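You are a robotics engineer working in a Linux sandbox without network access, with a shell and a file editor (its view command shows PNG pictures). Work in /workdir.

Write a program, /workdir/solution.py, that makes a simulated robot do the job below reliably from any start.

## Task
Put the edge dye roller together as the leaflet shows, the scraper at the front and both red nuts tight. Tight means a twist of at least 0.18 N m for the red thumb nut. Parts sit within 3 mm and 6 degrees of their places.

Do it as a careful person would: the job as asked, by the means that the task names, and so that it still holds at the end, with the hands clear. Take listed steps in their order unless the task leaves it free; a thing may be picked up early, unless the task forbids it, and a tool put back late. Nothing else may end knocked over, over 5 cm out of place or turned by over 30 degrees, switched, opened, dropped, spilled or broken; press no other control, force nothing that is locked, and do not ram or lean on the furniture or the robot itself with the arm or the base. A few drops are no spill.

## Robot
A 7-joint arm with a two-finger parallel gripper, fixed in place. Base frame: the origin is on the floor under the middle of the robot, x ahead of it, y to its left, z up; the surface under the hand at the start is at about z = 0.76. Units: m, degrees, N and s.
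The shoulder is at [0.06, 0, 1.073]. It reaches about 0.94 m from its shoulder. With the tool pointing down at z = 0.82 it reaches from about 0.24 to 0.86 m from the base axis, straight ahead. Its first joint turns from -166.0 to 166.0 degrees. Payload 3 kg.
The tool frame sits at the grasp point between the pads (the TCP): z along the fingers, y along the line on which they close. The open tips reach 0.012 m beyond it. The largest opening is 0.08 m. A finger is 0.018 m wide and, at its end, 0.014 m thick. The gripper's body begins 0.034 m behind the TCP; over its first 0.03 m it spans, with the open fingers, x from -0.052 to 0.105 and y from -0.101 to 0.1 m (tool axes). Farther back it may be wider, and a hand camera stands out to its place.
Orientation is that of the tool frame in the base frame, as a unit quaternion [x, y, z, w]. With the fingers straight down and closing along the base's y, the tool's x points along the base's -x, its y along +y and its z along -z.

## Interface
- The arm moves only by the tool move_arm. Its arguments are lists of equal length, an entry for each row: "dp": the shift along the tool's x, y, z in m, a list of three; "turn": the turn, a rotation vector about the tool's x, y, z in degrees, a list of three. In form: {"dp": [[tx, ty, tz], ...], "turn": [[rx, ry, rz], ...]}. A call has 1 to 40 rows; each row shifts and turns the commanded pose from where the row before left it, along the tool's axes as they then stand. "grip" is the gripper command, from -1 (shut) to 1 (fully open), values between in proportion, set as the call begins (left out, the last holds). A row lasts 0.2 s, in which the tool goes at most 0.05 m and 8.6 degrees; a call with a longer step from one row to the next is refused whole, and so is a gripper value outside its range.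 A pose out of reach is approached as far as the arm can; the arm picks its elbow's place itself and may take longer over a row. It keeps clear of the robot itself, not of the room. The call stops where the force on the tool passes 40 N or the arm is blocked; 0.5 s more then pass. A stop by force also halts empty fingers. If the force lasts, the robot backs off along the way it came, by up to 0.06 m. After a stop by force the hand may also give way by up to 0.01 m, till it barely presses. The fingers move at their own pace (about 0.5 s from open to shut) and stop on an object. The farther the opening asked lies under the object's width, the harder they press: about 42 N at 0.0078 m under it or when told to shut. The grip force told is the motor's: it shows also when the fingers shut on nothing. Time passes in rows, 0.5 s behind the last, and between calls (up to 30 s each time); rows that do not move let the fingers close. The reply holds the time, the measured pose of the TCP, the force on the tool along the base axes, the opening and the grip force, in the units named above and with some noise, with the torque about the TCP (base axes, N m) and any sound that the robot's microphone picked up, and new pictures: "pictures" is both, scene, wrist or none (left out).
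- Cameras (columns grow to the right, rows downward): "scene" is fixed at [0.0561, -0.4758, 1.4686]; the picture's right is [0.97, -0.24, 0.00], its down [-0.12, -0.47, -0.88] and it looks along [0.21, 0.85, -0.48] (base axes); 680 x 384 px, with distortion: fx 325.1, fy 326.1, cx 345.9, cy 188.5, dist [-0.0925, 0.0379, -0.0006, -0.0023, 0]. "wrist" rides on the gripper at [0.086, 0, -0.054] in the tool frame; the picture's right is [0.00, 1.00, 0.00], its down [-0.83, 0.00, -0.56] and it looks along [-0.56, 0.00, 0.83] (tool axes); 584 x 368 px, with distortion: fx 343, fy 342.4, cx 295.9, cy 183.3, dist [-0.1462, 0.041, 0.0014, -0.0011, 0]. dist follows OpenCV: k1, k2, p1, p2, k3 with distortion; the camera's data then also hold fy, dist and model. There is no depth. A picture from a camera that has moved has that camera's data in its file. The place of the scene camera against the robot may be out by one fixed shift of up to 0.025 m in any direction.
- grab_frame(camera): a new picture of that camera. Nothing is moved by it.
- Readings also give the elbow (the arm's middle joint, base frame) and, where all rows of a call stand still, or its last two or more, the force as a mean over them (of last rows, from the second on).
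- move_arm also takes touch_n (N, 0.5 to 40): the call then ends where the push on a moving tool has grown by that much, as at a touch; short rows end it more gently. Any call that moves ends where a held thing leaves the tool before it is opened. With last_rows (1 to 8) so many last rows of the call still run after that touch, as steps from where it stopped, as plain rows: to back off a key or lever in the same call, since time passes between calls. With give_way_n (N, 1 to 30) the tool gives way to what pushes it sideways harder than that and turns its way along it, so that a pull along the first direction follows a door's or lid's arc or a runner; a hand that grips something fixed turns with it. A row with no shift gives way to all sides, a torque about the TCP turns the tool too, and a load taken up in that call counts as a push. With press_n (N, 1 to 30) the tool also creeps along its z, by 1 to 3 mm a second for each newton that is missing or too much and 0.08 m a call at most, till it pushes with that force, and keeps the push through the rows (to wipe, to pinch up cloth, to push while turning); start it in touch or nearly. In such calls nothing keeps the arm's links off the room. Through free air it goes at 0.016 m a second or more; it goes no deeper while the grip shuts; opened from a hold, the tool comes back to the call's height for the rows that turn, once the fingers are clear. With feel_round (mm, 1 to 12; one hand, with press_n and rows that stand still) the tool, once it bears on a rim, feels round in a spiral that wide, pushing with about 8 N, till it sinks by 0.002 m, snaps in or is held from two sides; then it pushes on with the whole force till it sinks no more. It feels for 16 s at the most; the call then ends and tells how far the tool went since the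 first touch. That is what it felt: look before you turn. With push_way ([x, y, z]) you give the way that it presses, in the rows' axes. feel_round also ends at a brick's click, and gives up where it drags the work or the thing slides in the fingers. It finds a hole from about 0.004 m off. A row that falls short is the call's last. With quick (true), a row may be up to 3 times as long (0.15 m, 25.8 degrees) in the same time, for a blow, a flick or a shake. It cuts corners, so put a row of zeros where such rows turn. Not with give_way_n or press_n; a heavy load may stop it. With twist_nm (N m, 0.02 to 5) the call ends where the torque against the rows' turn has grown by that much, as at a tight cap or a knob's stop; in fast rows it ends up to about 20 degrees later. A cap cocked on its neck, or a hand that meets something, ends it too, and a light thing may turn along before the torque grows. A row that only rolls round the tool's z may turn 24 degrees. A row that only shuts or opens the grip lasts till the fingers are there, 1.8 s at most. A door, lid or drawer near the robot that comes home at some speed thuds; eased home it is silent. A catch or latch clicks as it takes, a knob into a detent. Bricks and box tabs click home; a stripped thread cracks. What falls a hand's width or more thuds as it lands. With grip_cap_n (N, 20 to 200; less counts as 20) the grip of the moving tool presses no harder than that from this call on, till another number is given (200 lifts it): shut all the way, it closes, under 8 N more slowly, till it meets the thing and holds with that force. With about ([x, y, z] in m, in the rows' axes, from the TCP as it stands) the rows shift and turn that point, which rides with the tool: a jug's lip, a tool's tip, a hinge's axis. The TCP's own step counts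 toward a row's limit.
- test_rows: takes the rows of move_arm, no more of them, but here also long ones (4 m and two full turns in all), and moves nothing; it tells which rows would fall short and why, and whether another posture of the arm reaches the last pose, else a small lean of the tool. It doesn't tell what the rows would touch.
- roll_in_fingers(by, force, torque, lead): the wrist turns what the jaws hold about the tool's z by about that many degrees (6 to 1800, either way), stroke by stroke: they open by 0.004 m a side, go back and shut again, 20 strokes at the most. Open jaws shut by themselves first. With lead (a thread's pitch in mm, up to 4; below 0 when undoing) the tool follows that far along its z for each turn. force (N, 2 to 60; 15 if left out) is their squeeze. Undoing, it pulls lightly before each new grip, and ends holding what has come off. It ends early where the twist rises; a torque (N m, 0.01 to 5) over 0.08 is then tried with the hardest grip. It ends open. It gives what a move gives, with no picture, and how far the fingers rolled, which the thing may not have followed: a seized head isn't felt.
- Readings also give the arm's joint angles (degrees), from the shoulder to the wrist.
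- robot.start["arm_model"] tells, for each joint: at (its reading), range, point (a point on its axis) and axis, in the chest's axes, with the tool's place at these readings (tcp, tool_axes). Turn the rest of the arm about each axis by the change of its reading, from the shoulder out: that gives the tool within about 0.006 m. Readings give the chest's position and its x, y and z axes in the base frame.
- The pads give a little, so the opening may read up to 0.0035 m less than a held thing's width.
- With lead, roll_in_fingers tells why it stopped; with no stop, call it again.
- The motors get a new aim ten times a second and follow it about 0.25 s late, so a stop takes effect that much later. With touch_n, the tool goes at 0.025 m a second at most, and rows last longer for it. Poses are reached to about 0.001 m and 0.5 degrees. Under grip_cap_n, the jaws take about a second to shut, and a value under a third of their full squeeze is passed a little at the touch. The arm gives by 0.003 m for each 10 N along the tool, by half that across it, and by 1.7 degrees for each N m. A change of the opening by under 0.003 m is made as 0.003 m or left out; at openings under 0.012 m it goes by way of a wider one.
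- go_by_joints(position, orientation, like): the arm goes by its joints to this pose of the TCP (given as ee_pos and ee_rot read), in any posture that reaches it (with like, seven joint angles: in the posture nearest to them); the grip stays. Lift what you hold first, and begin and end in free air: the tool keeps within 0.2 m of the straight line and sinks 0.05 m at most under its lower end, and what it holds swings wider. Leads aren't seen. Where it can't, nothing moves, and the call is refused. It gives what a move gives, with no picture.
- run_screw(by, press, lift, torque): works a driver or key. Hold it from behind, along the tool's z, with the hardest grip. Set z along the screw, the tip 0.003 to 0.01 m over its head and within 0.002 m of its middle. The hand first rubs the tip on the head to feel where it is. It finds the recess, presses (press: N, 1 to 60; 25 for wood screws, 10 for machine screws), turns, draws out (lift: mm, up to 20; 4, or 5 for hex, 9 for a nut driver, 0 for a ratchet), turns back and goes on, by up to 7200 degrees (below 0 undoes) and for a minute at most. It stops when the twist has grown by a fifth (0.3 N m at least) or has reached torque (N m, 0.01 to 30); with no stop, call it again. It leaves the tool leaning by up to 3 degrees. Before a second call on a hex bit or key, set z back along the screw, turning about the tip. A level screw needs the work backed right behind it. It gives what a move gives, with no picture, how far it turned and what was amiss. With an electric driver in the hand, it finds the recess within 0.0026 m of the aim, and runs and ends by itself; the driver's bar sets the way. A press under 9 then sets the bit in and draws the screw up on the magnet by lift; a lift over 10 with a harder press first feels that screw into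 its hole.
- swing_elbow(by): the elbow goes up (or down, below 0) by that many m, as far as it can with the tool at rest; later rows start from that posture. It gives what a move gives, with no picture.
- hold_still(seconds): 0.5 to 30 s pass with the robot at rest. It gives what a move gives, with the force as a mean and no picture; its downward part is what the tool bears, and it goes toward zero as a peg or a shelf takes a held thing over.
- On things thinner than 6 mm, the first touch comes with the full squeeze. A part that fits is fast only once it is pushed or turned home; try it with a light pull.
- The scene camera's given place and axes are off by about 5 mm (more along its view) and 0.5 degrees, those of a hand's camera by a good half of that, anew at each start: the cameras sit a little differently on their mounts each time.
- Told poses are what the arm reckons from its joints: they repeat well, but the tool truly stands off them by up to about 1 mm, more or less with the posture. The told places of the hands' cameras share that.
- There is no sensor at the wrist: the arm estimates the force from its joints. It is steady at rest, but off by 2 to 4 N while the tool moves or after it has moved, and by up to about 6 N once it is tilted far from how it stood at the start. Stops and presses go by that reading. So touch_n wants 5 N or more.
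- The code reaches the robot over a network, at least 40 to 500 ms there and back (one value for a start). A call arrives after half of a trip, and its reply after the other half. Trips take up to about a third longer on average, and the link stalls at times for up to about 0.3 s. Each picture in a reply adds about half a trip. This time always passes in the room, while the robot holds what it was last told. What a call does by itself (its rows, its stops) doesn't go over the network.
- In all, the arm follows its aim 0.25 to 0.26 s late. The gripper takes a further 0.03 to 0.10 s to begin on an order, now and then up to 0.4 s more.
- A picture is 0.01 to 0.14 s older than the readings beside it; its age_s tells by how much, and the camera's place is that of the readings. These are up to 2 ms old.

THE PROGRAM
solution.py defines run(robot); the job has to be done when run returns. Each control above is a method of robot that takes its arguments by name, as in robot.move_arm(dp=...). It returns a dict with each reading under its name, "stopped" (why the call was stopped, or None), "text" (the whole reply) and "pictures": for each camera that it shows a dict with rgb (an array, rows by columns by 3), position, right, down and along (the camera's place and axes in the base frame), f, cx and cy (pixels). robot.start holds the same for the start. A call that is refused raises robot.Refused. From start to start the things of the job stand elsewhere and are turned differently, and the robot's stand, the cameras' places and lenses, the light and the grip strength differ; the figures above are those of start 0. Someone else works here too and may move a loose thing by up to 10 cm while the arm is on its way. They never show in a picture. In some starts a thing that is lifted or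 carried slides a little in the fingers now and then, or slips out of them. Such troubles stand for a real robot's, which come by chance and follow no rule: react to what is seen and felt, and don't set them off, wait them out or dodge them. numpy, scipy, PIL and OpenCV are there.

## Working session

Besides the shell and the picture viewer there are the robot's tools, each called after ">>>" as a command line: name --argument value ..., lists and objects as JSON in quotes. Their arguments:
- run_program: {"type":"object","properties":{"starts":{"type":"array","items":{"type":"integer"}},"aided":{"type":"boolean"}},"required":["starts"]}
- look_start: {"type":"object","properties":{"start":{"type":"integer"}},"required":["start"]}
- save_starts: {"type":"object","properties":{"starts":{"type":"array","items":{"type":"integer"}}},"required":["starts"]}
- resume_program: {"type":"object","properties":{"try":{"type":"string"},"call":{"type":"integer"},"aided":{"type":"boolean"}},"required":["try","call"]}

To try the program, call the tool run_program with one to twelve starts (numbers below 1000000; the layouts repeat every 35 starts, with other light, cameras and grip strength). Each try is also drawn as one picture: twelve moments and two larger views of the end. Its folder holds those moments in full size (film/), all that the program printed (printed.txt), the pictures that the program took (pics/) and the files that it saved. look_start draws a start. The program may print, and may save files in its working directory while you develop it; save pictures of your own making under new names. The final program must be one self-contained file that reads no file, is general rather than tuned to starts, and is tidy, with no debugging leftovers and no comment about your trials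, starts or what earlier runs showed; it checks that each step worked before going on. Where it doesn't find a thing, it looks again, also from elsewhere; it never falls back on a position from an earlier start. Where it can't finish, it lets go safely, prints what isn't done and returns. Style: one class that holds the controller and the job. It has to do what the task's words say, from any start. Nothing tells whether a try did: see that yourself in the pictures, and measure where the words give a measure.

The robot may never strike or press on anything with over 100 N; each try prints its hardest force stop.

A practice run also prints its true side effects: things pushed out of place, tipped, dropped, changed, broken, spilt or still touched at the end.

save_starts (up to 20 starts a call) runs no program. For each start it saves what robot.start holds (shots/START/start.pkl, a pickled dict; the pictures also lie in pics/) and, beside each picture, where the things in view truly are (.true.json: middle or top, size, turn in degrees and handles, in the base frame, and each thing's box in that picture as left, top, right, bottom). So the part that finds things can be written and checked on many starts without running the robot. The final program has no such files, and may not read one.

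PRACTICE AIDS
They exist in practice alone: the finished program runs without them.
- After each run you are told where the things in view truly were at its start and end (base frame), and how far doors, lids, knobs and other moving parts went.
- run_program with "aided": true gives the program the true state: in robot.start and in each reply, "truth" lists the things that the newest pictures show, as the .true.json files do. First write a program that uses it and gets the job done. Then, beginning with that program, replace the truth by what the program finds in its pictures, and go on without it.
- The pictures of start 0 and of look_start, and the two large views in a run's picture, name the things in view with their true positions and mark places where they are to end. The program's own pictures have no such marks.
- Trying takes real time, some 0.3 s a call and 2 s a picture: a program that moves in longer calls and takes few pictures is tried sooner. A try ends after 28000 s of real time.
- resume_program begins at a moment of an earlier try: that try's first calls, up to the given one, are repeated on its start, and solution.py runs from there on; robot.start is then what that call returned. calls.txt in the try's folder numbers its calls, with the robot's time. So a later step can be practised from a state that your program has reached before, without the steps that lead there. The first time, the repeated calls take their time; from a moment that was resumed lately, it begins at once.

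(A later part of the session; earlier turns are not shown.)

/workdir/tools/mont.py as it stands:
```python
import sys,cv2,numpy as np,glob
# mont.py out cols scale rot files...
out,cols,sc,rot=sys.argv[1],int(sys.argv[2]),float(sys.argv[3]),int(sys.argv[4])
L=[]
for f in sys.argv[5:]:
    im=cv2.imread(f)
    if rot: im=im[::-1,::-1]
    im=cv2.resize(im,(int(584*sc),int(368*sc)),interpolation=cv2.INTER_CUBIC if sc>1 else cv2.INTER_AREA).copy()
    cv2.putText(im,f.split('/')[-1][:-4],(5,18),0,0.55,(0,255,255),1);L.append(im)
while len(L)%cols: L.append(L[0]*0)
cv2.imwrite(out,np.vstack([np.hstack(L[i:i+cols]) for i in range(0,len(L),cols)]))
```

View /workdir/view/a.png

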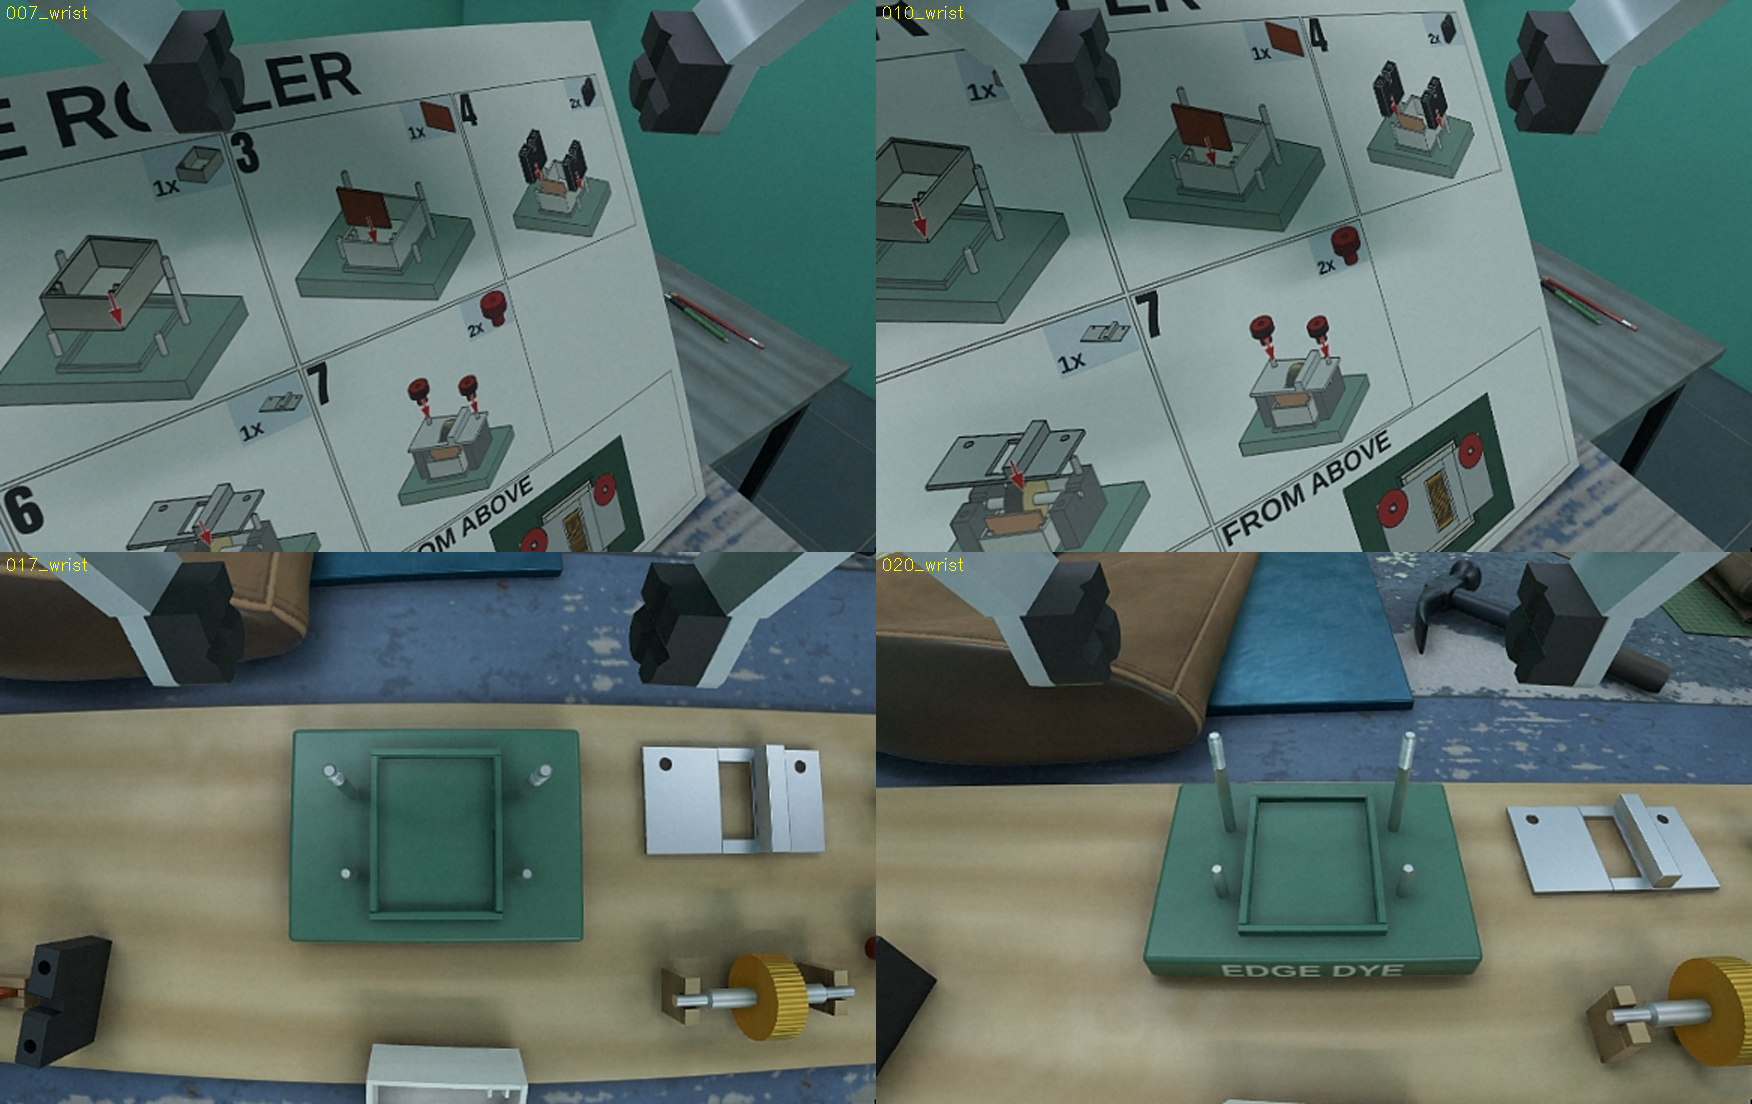

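View /workdir/view/b.png

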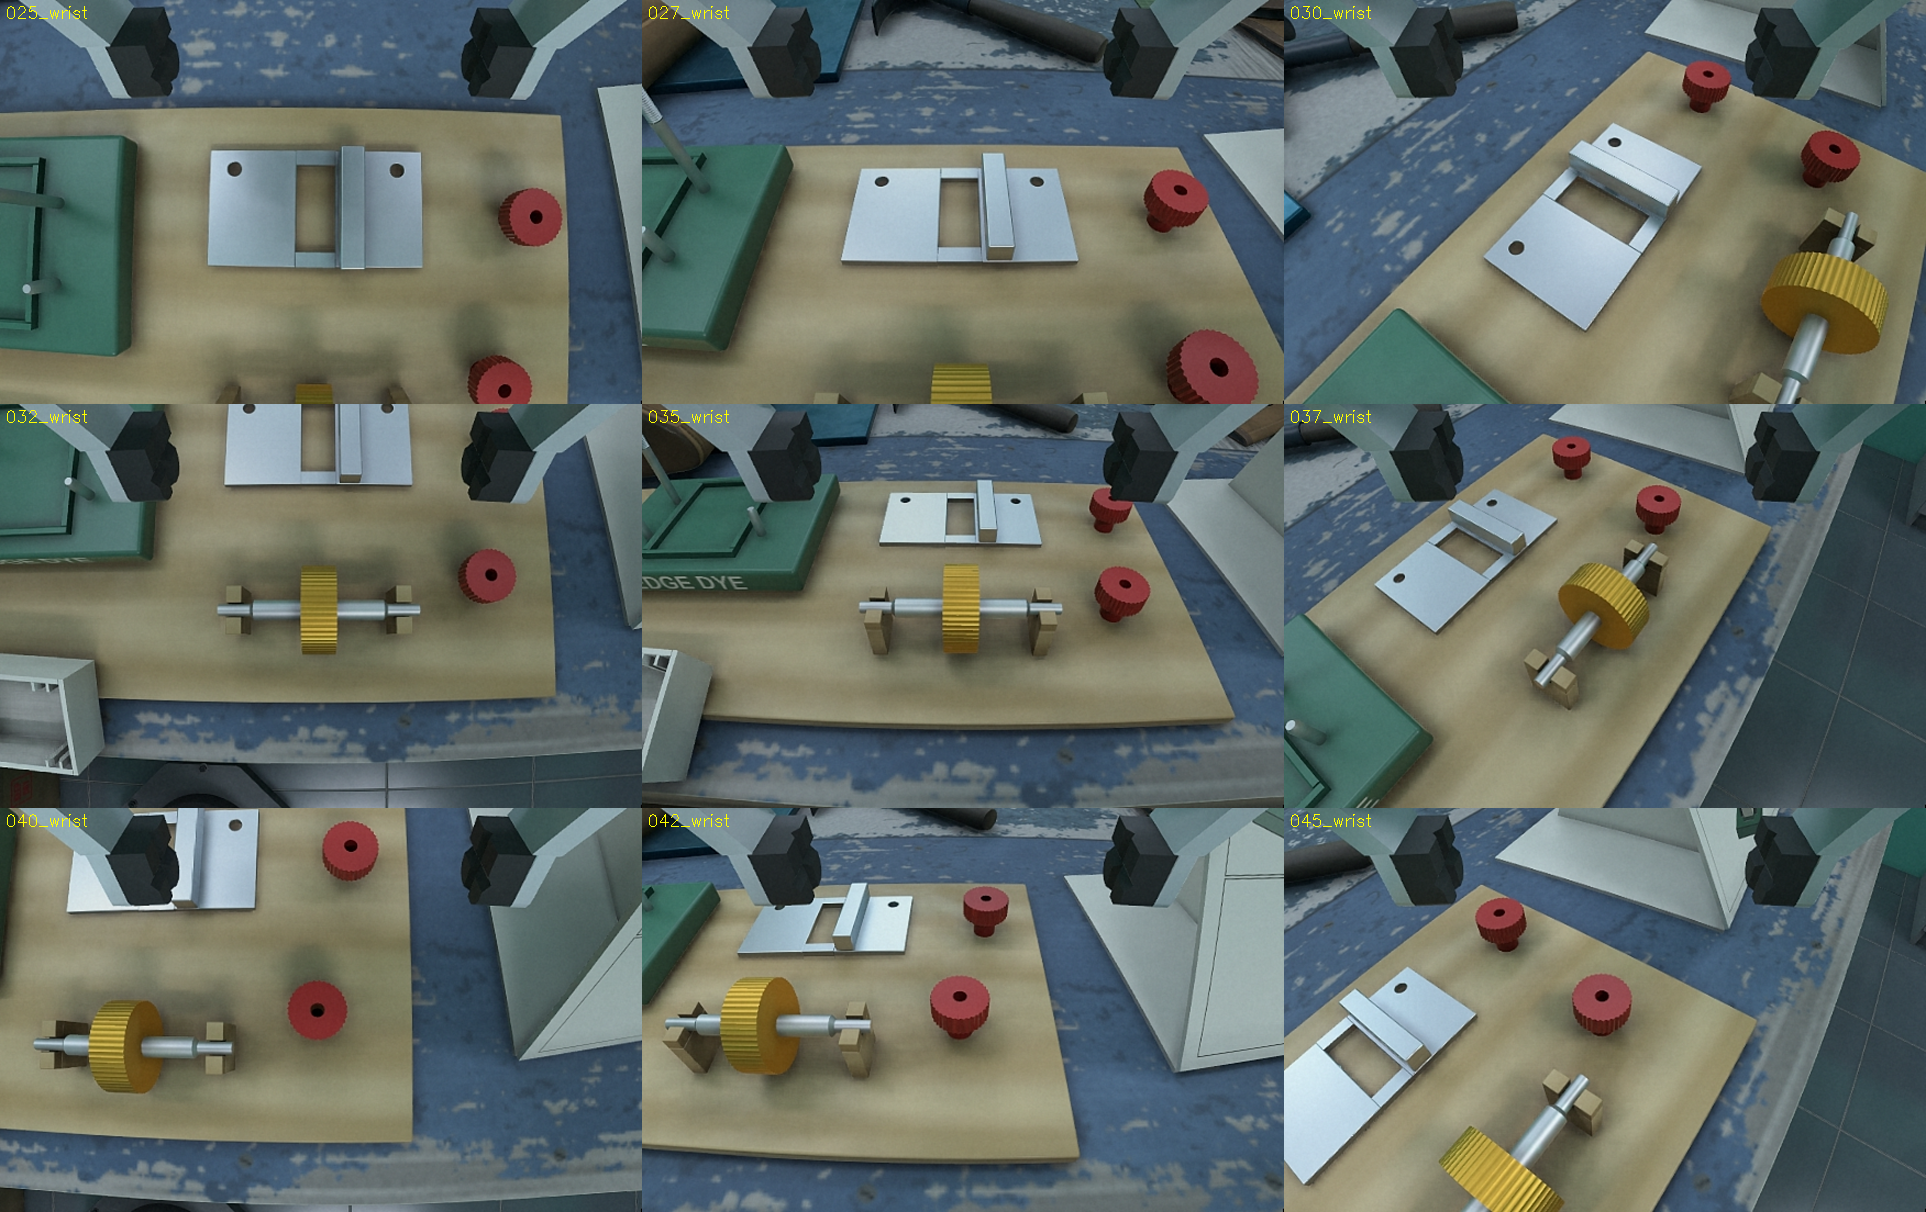

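View /workdir/view/c.png

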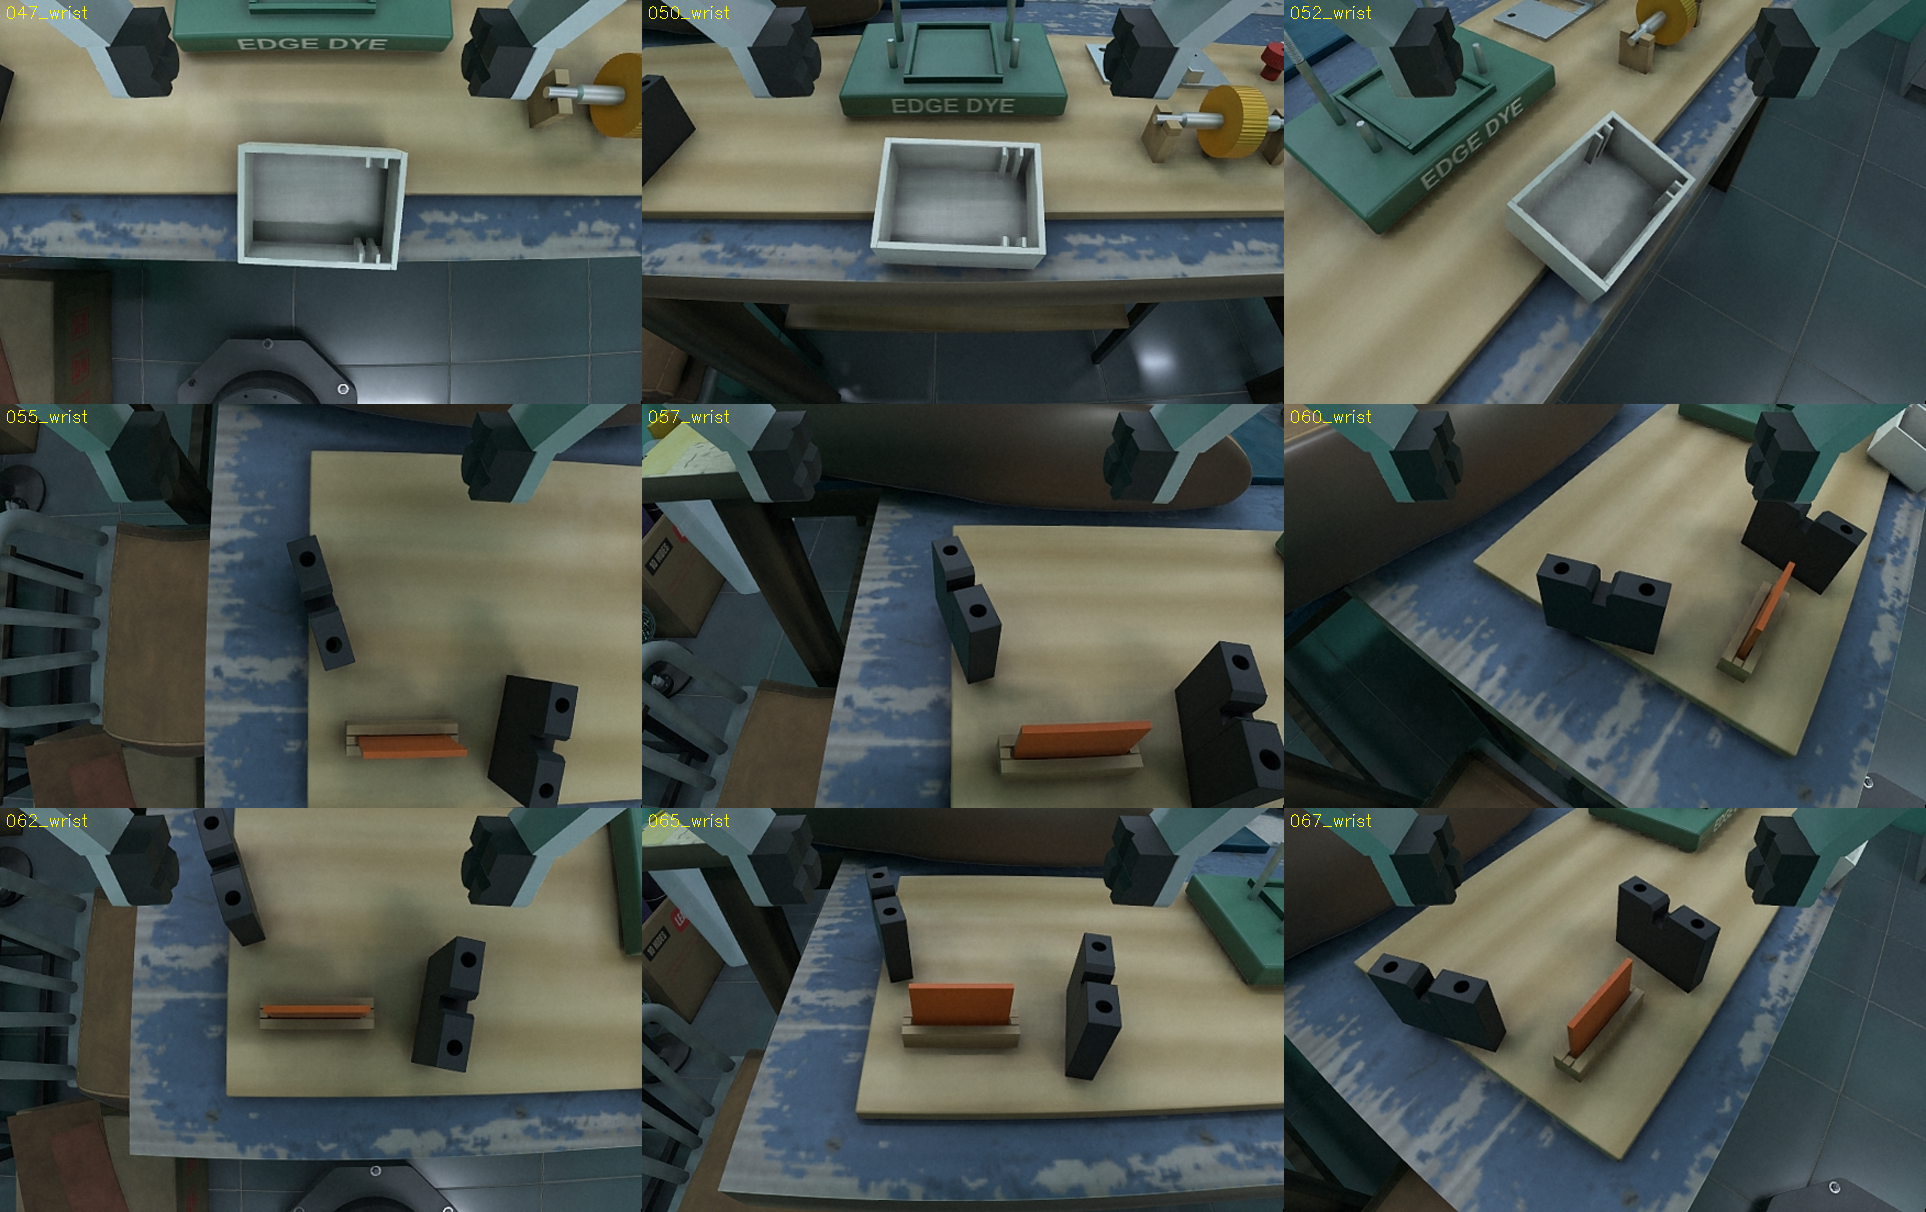

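```bash
cd /workdir && cat > tools/lay.py <<'E'
import pickle, json, numpy as np
for s in range(35):
    th={}
    for c in ('scene','wrist'):
        for t in json.load(open(f'shots/{s}/pics/000_{c}.true.json'))['things']:
            th[(t['name'],tuple(t['centre']))]=t
    T=list(th.values())
    sc=[t for t in T if t['name']=='orange scraper'][0]
    a=np.radians(sc['yaw']); R=np.array([[np.cos(a),-np.sin(a)],[np.sin(a),np.cos(a)]])
    o=np.array(sc['centre'][:2])+R@[0.26,0.06]
    out=[]
    for t in sorted(T,key=lambda t:t['name']):
        p=R.T@(np.array(t['centre'][:2])-o)
        nom={'tank':.784,'scraper':.788,'block':.791,'roller':.794,'plate':.777,'nut':.781}.get(t['name'].split()[-1])
        if nom and (t['tilt']>0 or abs(t['centre'][2]-nom)>0.0011):
            out.append('%s (%d,%d) yaw %d z %.3f tilt %s ft %s size %s'%(t['name'].split()[-1],p[0]*1000,p[1]*1000,t['yaw']-sc['yaw'],t['centre'][2],t['tilt'],t['foot_top_z'],t['size']))
    print(s,np.round(o,3),sc['yaw'],'maxreach %.3f'%max(np.hypot(*t['centre'][:2]) for t in T),' | '.join(out))
E
python3 tools/lay.py
```

```text
0 [0.549 0.38 ] -45.0 maxreach 0.806 
1 [0.655 0.416] -45.0 maxreach 0.918 
2 [0.514 0.345] -45.0 maxreach 0.762 tank (3,-111) yaw 87 z 0.783 tilt 17 ft [0.76, 0.806] size [0.056, 0.076, 0.03]
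3 [0.584 0.274] -45.0 maxreach 0.819 block (-342,38) yaw 174 z 0.767 tilt 90 ft [0.76, 0.774] size [0.014, 0.06, 0.044]
4 [0.655 0.415] -45.0 maxreach 0.876 block (-218,-113) yaw 149 z 0.789 tilt 17 ft [0.76, 0.819] size [0.014, 0.06, 0.044]
5 [ 0.807 -0.12 ] -90.0 maxreach 0.939 
6 [0.655 0.345] -45.0 maxreach 0.895 
7 [0.69 0.38] -45.0 maxreach 0.942 block (-18,-120) yaw 18 z 0.788 tilt 14 ft [0.759, 0.816] size [0.014, 0.06, 0.044] | block (-158,-113) yaw 13 z 0.789 tilt 15 ft [0.76, 0.819] size [0.014, 0.06, 0.044]
8 [0.584 0.416] -45.0 maxreach 0.843 
9 [0.585 0.345] -45.0 maxreach 0.831 
10 [0.549 0.451] -45.0 maxreach 0.828 roller (169,-69) yaw -120 z 0.791 tilt 0 ft [0.769, 0.813] size [0.1, 0.044, 0.044]
11 [0.62  0.451] -45.0 maxreach 0.885 roller (162,-69) yaw -67 z 0.791 tilt 0 ft [0.769, 0.813] size [0.1, 0.044, 0.044]
12 [0.69 0.31] -45.0 maxreach 0.902 
13 [0.655 0.345] -45.0 maxreach 0.878 roller (167,-74) yaw 102 z 0.791 tilt 0 ft [0.769, 0.813] size [0.1, 0.044, 0.044]
14 [0.655 0.345] -45.0 maxreach 0.901 
15 [0.62  0.239] -45.0 maxreach 0.869 
16 [0.62  0.451] -45.0 maxreach 0.894 tank (-322,55) yaw 17 z 0.782 tilt 11 ft [0.76, 0.804] size [0.056, 0.076, 0.03]
17 [0.549 0.451] -45.0 maxreach 0.820 plate (48,-109) yaw 2 z 0.776 tilt 15 ft [0.76, 0.792] size [0.11, 0.06, 0.016]
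18 [0.62 0.38] -45.0 maxreach 0.873 roller (144,-54) yaw 0 z 0.795 tilt 1 ft [0.773, 0.818] size [0.1, 0.044, 0.044]
19 [0.584 0.416] -45.0 maxreach 0.823 roller (181,-50) yaw 138 z 0.791 tilt 0 ft [0.769, 0.813] size [0.1, 0.044, 0.044]
20 [0.62 0.38] -45.0 maxreach 0.833 
21 [0.655 0.416] -45.0 maxreach 0.918 
22 [0.62 0.31] -45.0 maxreach 0.859 roller (153,-73) yaw 207 z 0.791 tilt 23 ft [0.762, 0.82] size [0.1, 0.044, 0.044]
23 [0.62 0.31] -45.0 maxreach 0.846 
24 [0.62 0.38] -45.0 maxreach 0.873 
25 [0.691 0.38 ] -45.0 maxreach 0.942 
26 [0.62 0.38] -45.0 maxreach 0.866 
27 [0.585 0.345] -45.0 maxreach 0.831 
28 [0.62 0.31] -45.0 maxreach 0.859 
29 [0.549 0.451] -45.0 maxreach 0.828 
30 [0.691 0.38 ] -45.0 maxreach 0.942 
31 [0.655 0.274] -45.0 maxreach 0.889 
32 [0.514 0.345] -45.0 maxreach 0.751 roller (78,-72) yaw -8 z 0.791 tilt 0 ft [0.769, 0.813] size [0.1, 0.044, 0.044]
33 [0.62 0.31] -45.0 maxreach 0.859 
34 [0.62  0.451] -45.0 maxreach 0.861 roller (157,-60) yaw 84 z 0.791 tilt 0 ft [0.769, 0.813] size [0.1, 0.044, 0.044]
```

View /workdir/view/scene1.png

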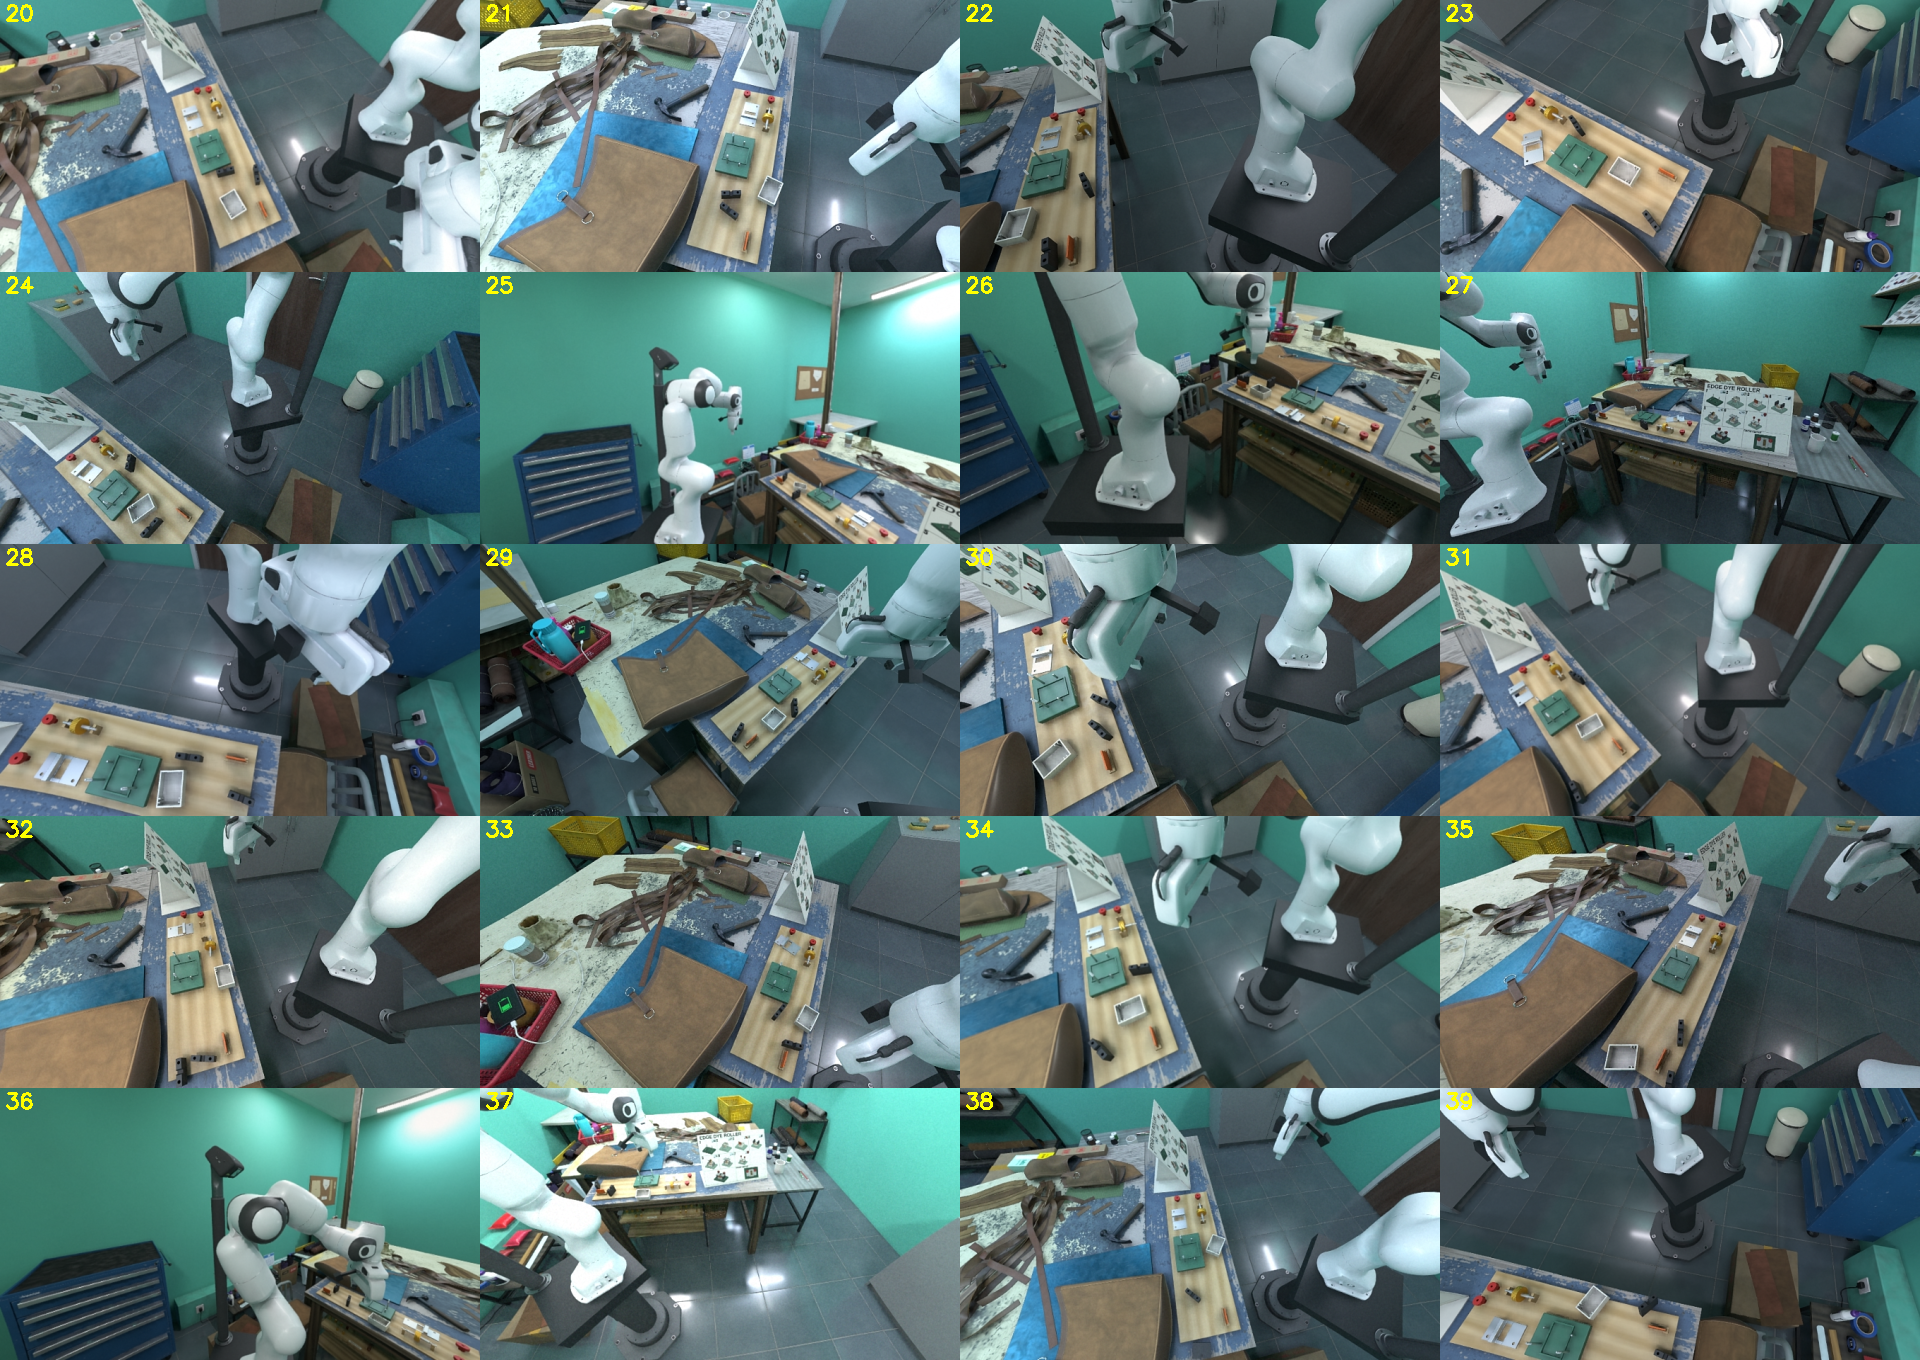

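```bash
cd /workdir
cat > tools/ortho.py <<'E'
import json,cv2,numpy as np,sys
def load(f):
    d=json.load(open(f[:-4]+'.json')); d['rgb']=cv2.imread(f)[:,:,::-1].copy(); return d
def proj(d,P):
    R=np.array([d['right'],d['down'],d['along']]); q=(P-np.array(d['position']))@R.T
    x,y=q[...,0]/q[...,2],q[...,1]/q[...,2]; k1,k2,p1,p2,k3=d['dist']; r=x*x+y*y
    g=1+k1*r+k2*r*r
    return np.stack([d['f']*(x*g+2*p1*x*y+p2*(r+2*x*x))+d['cx'],d['fy']*(y*g+p1*(r+2*y*y)+2*p2*x*y)+d['cy']],-1)
def ortho(f,c,ex,ey,w,h,s=6,gam=1):
    d=load(f); u=(np.arange(int(w*s))+.5)/s-w/2; v=h/2-(np.arange(int(h*s))+.5)/s
    U,V=np.meshgrid(u,v); P=np.array(c)+(U[...,None]*ex+V[...,None]*ey)/1000
    m=proj(d,P).astype(np.float32); im=cv2.remap(d['rgb'],m[...,0],m[...,1],cv2.INTER_CUBIC)
    im=((im/255.)**gam*255).astype(np.uint8)[:,:,::-1].copy()
    for a in range(-200,201,10):
        for b in range(-200,201,10):
            cv2.circle(im,(int((a+w/2)*s),int((h/2-b)*s)),2 if a*b==0 else 1,(0,0,255),-1)
    return im
def ax(y):
    a=np.radians(y); return np.array([np.cos(a),np.sin(a),0]),np.array([-np.sin(a),np.cos(a),0])
if __name__=='__main__':
    D='runs/006_start2/pics/%03d_wrist.png'; ex,ey=ax(-45); ez=np.array([0,0,1.])
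    a=ortho(D%17,[.535,.366,.785],ex,ey,160,120); b=ortho(D%20,[.535+.0148,.366+.0148,.819],ex,ez,160,120)
    c=ortho(D%25,[.67,.26,.772],ex,ey,160,80); d=ortho(D%32,[.595,.186,.794],ex,ey,160,80)
    cv2.imwrite('view/a.png',np.vstack([np.hstack([a,b]),np.hstack([c,d])]))
E
python3 tools/ortho.py
```

```text
(no output)
```

View /workdir/view/a.png

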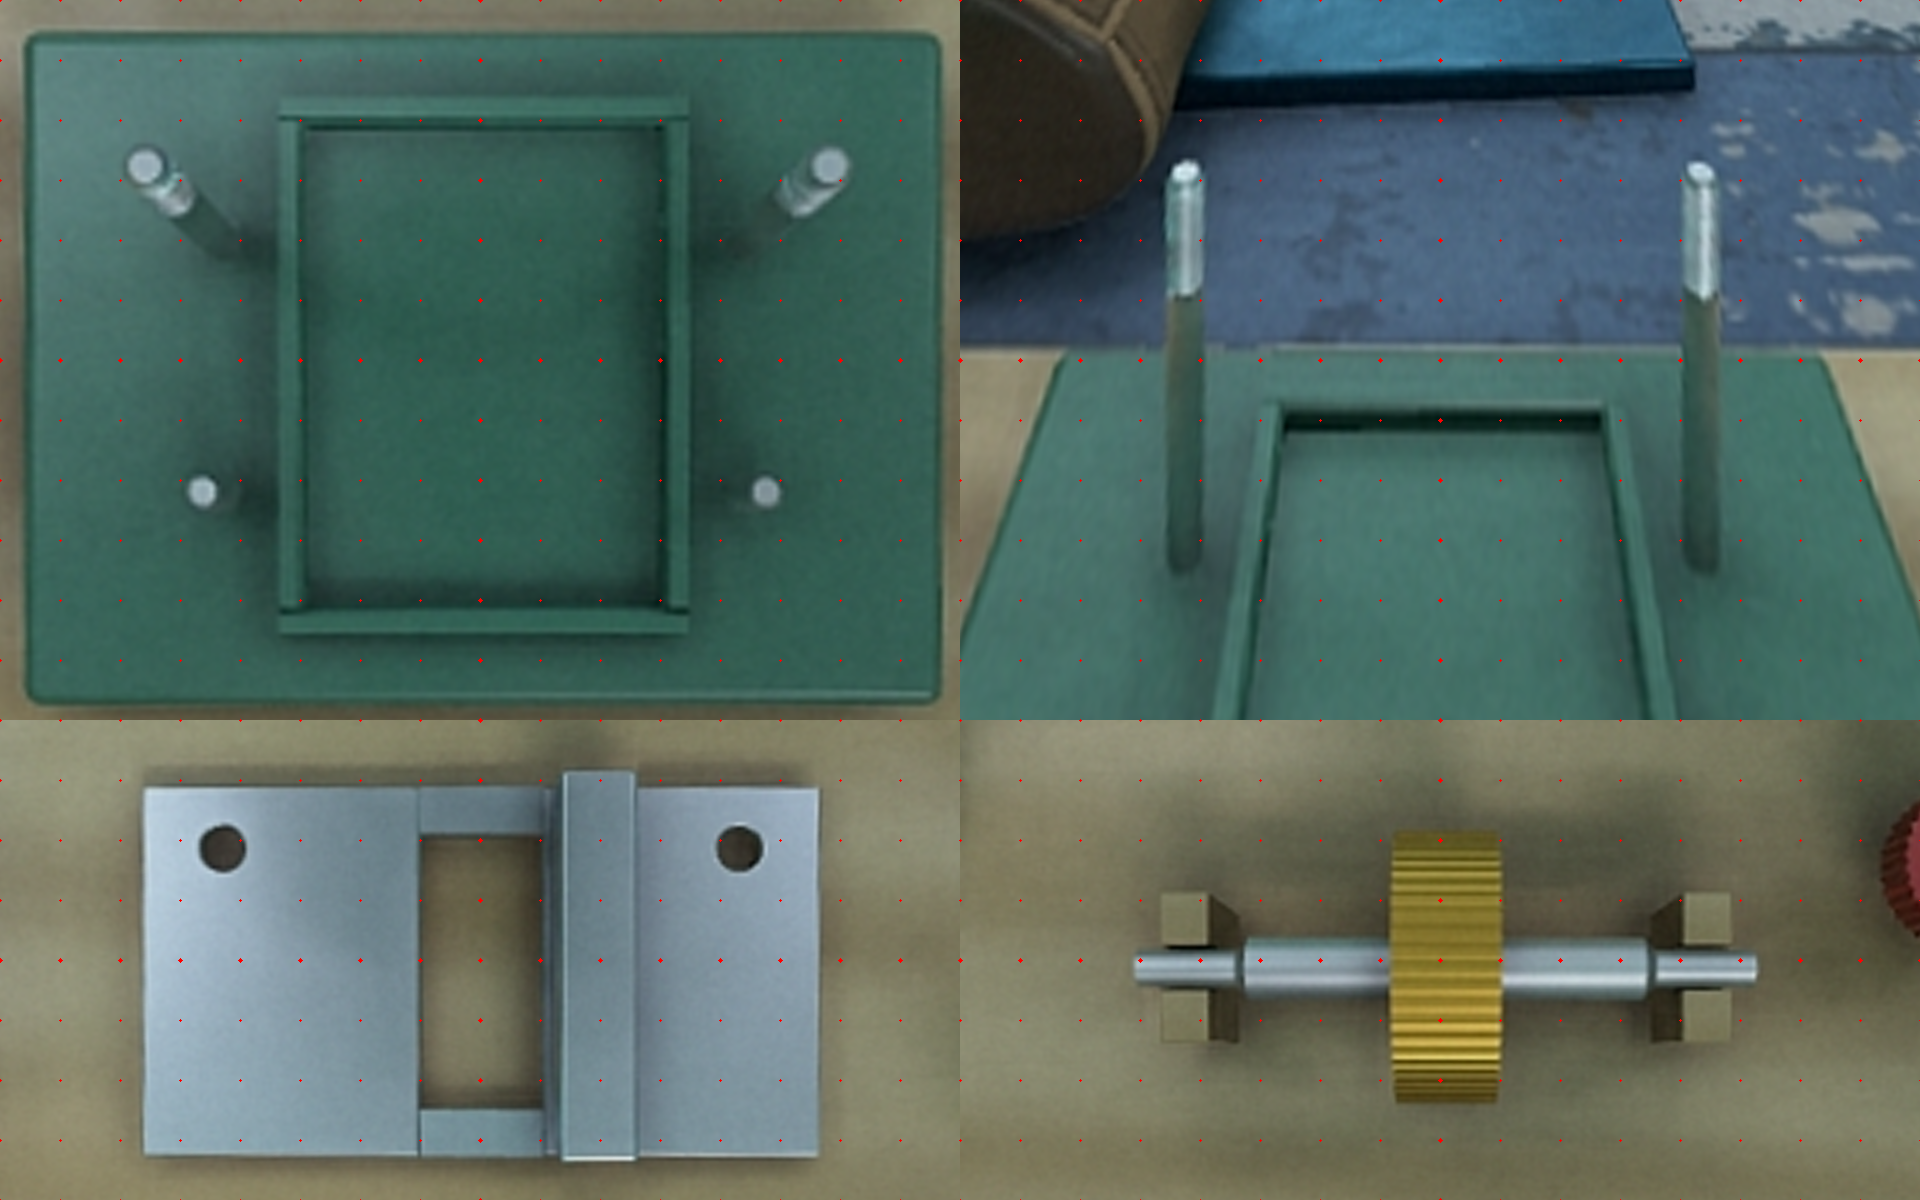

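```bash
cd /workdir && cat > tools/t1.py <<'E'
import sys; sys.path.insert(0,'tools')
from ortho import *
D='runs/006_start2/pics/%03d_wrist.png'; ez=np.array([0,0,1.])
ex,ey=ax(124); a=ortho(D%62,[.334,.442,.816],ey,-ex,80,50,8,.55)
b=ortho(D%67,[.334,.442,.791]+0.007*ex,ey,ez,80,50,8,.55)
ex,ey=ax(-45);c=ortho(D%42,[.671,.135,.781],ex,ez,80,50,8,.7)
def crop(f,x,y,w,h,s,g=1):
    im=cv2.imread(f)[::-1,::-1][y:y+h,x:x+w]; return (255*(cv2.resize(im,None,fx=s,fy=s,interpolation=cv2.INTER_CUBIC)/255)**g).astype(np.uint8)
d=crop(D%47,210,125,160,125,4); e=crop(D%50,205,120,160,125,4); f=crop(D%47,50,0,160,125,4,.6)
g=crop('shots/30/pics/000_scene.png',360,150,240,187,8/3)[::-1,::-1];h=crop('shots/28/pics/000_scene.png',110,150,240,187,8/3)[::-1,::-1];i=crop('shots/34/pics/000_scene.png',210,197,240,187,8/3)[::-1,::-1]
cv2.imwrite('view/a.png',np.vstack([np.hstack([a,b,c]),np.hstack([d,e,f]),np.hstack([g,h,i])]))
E
python3 tools/t1.py
```

```text
(no output)
```

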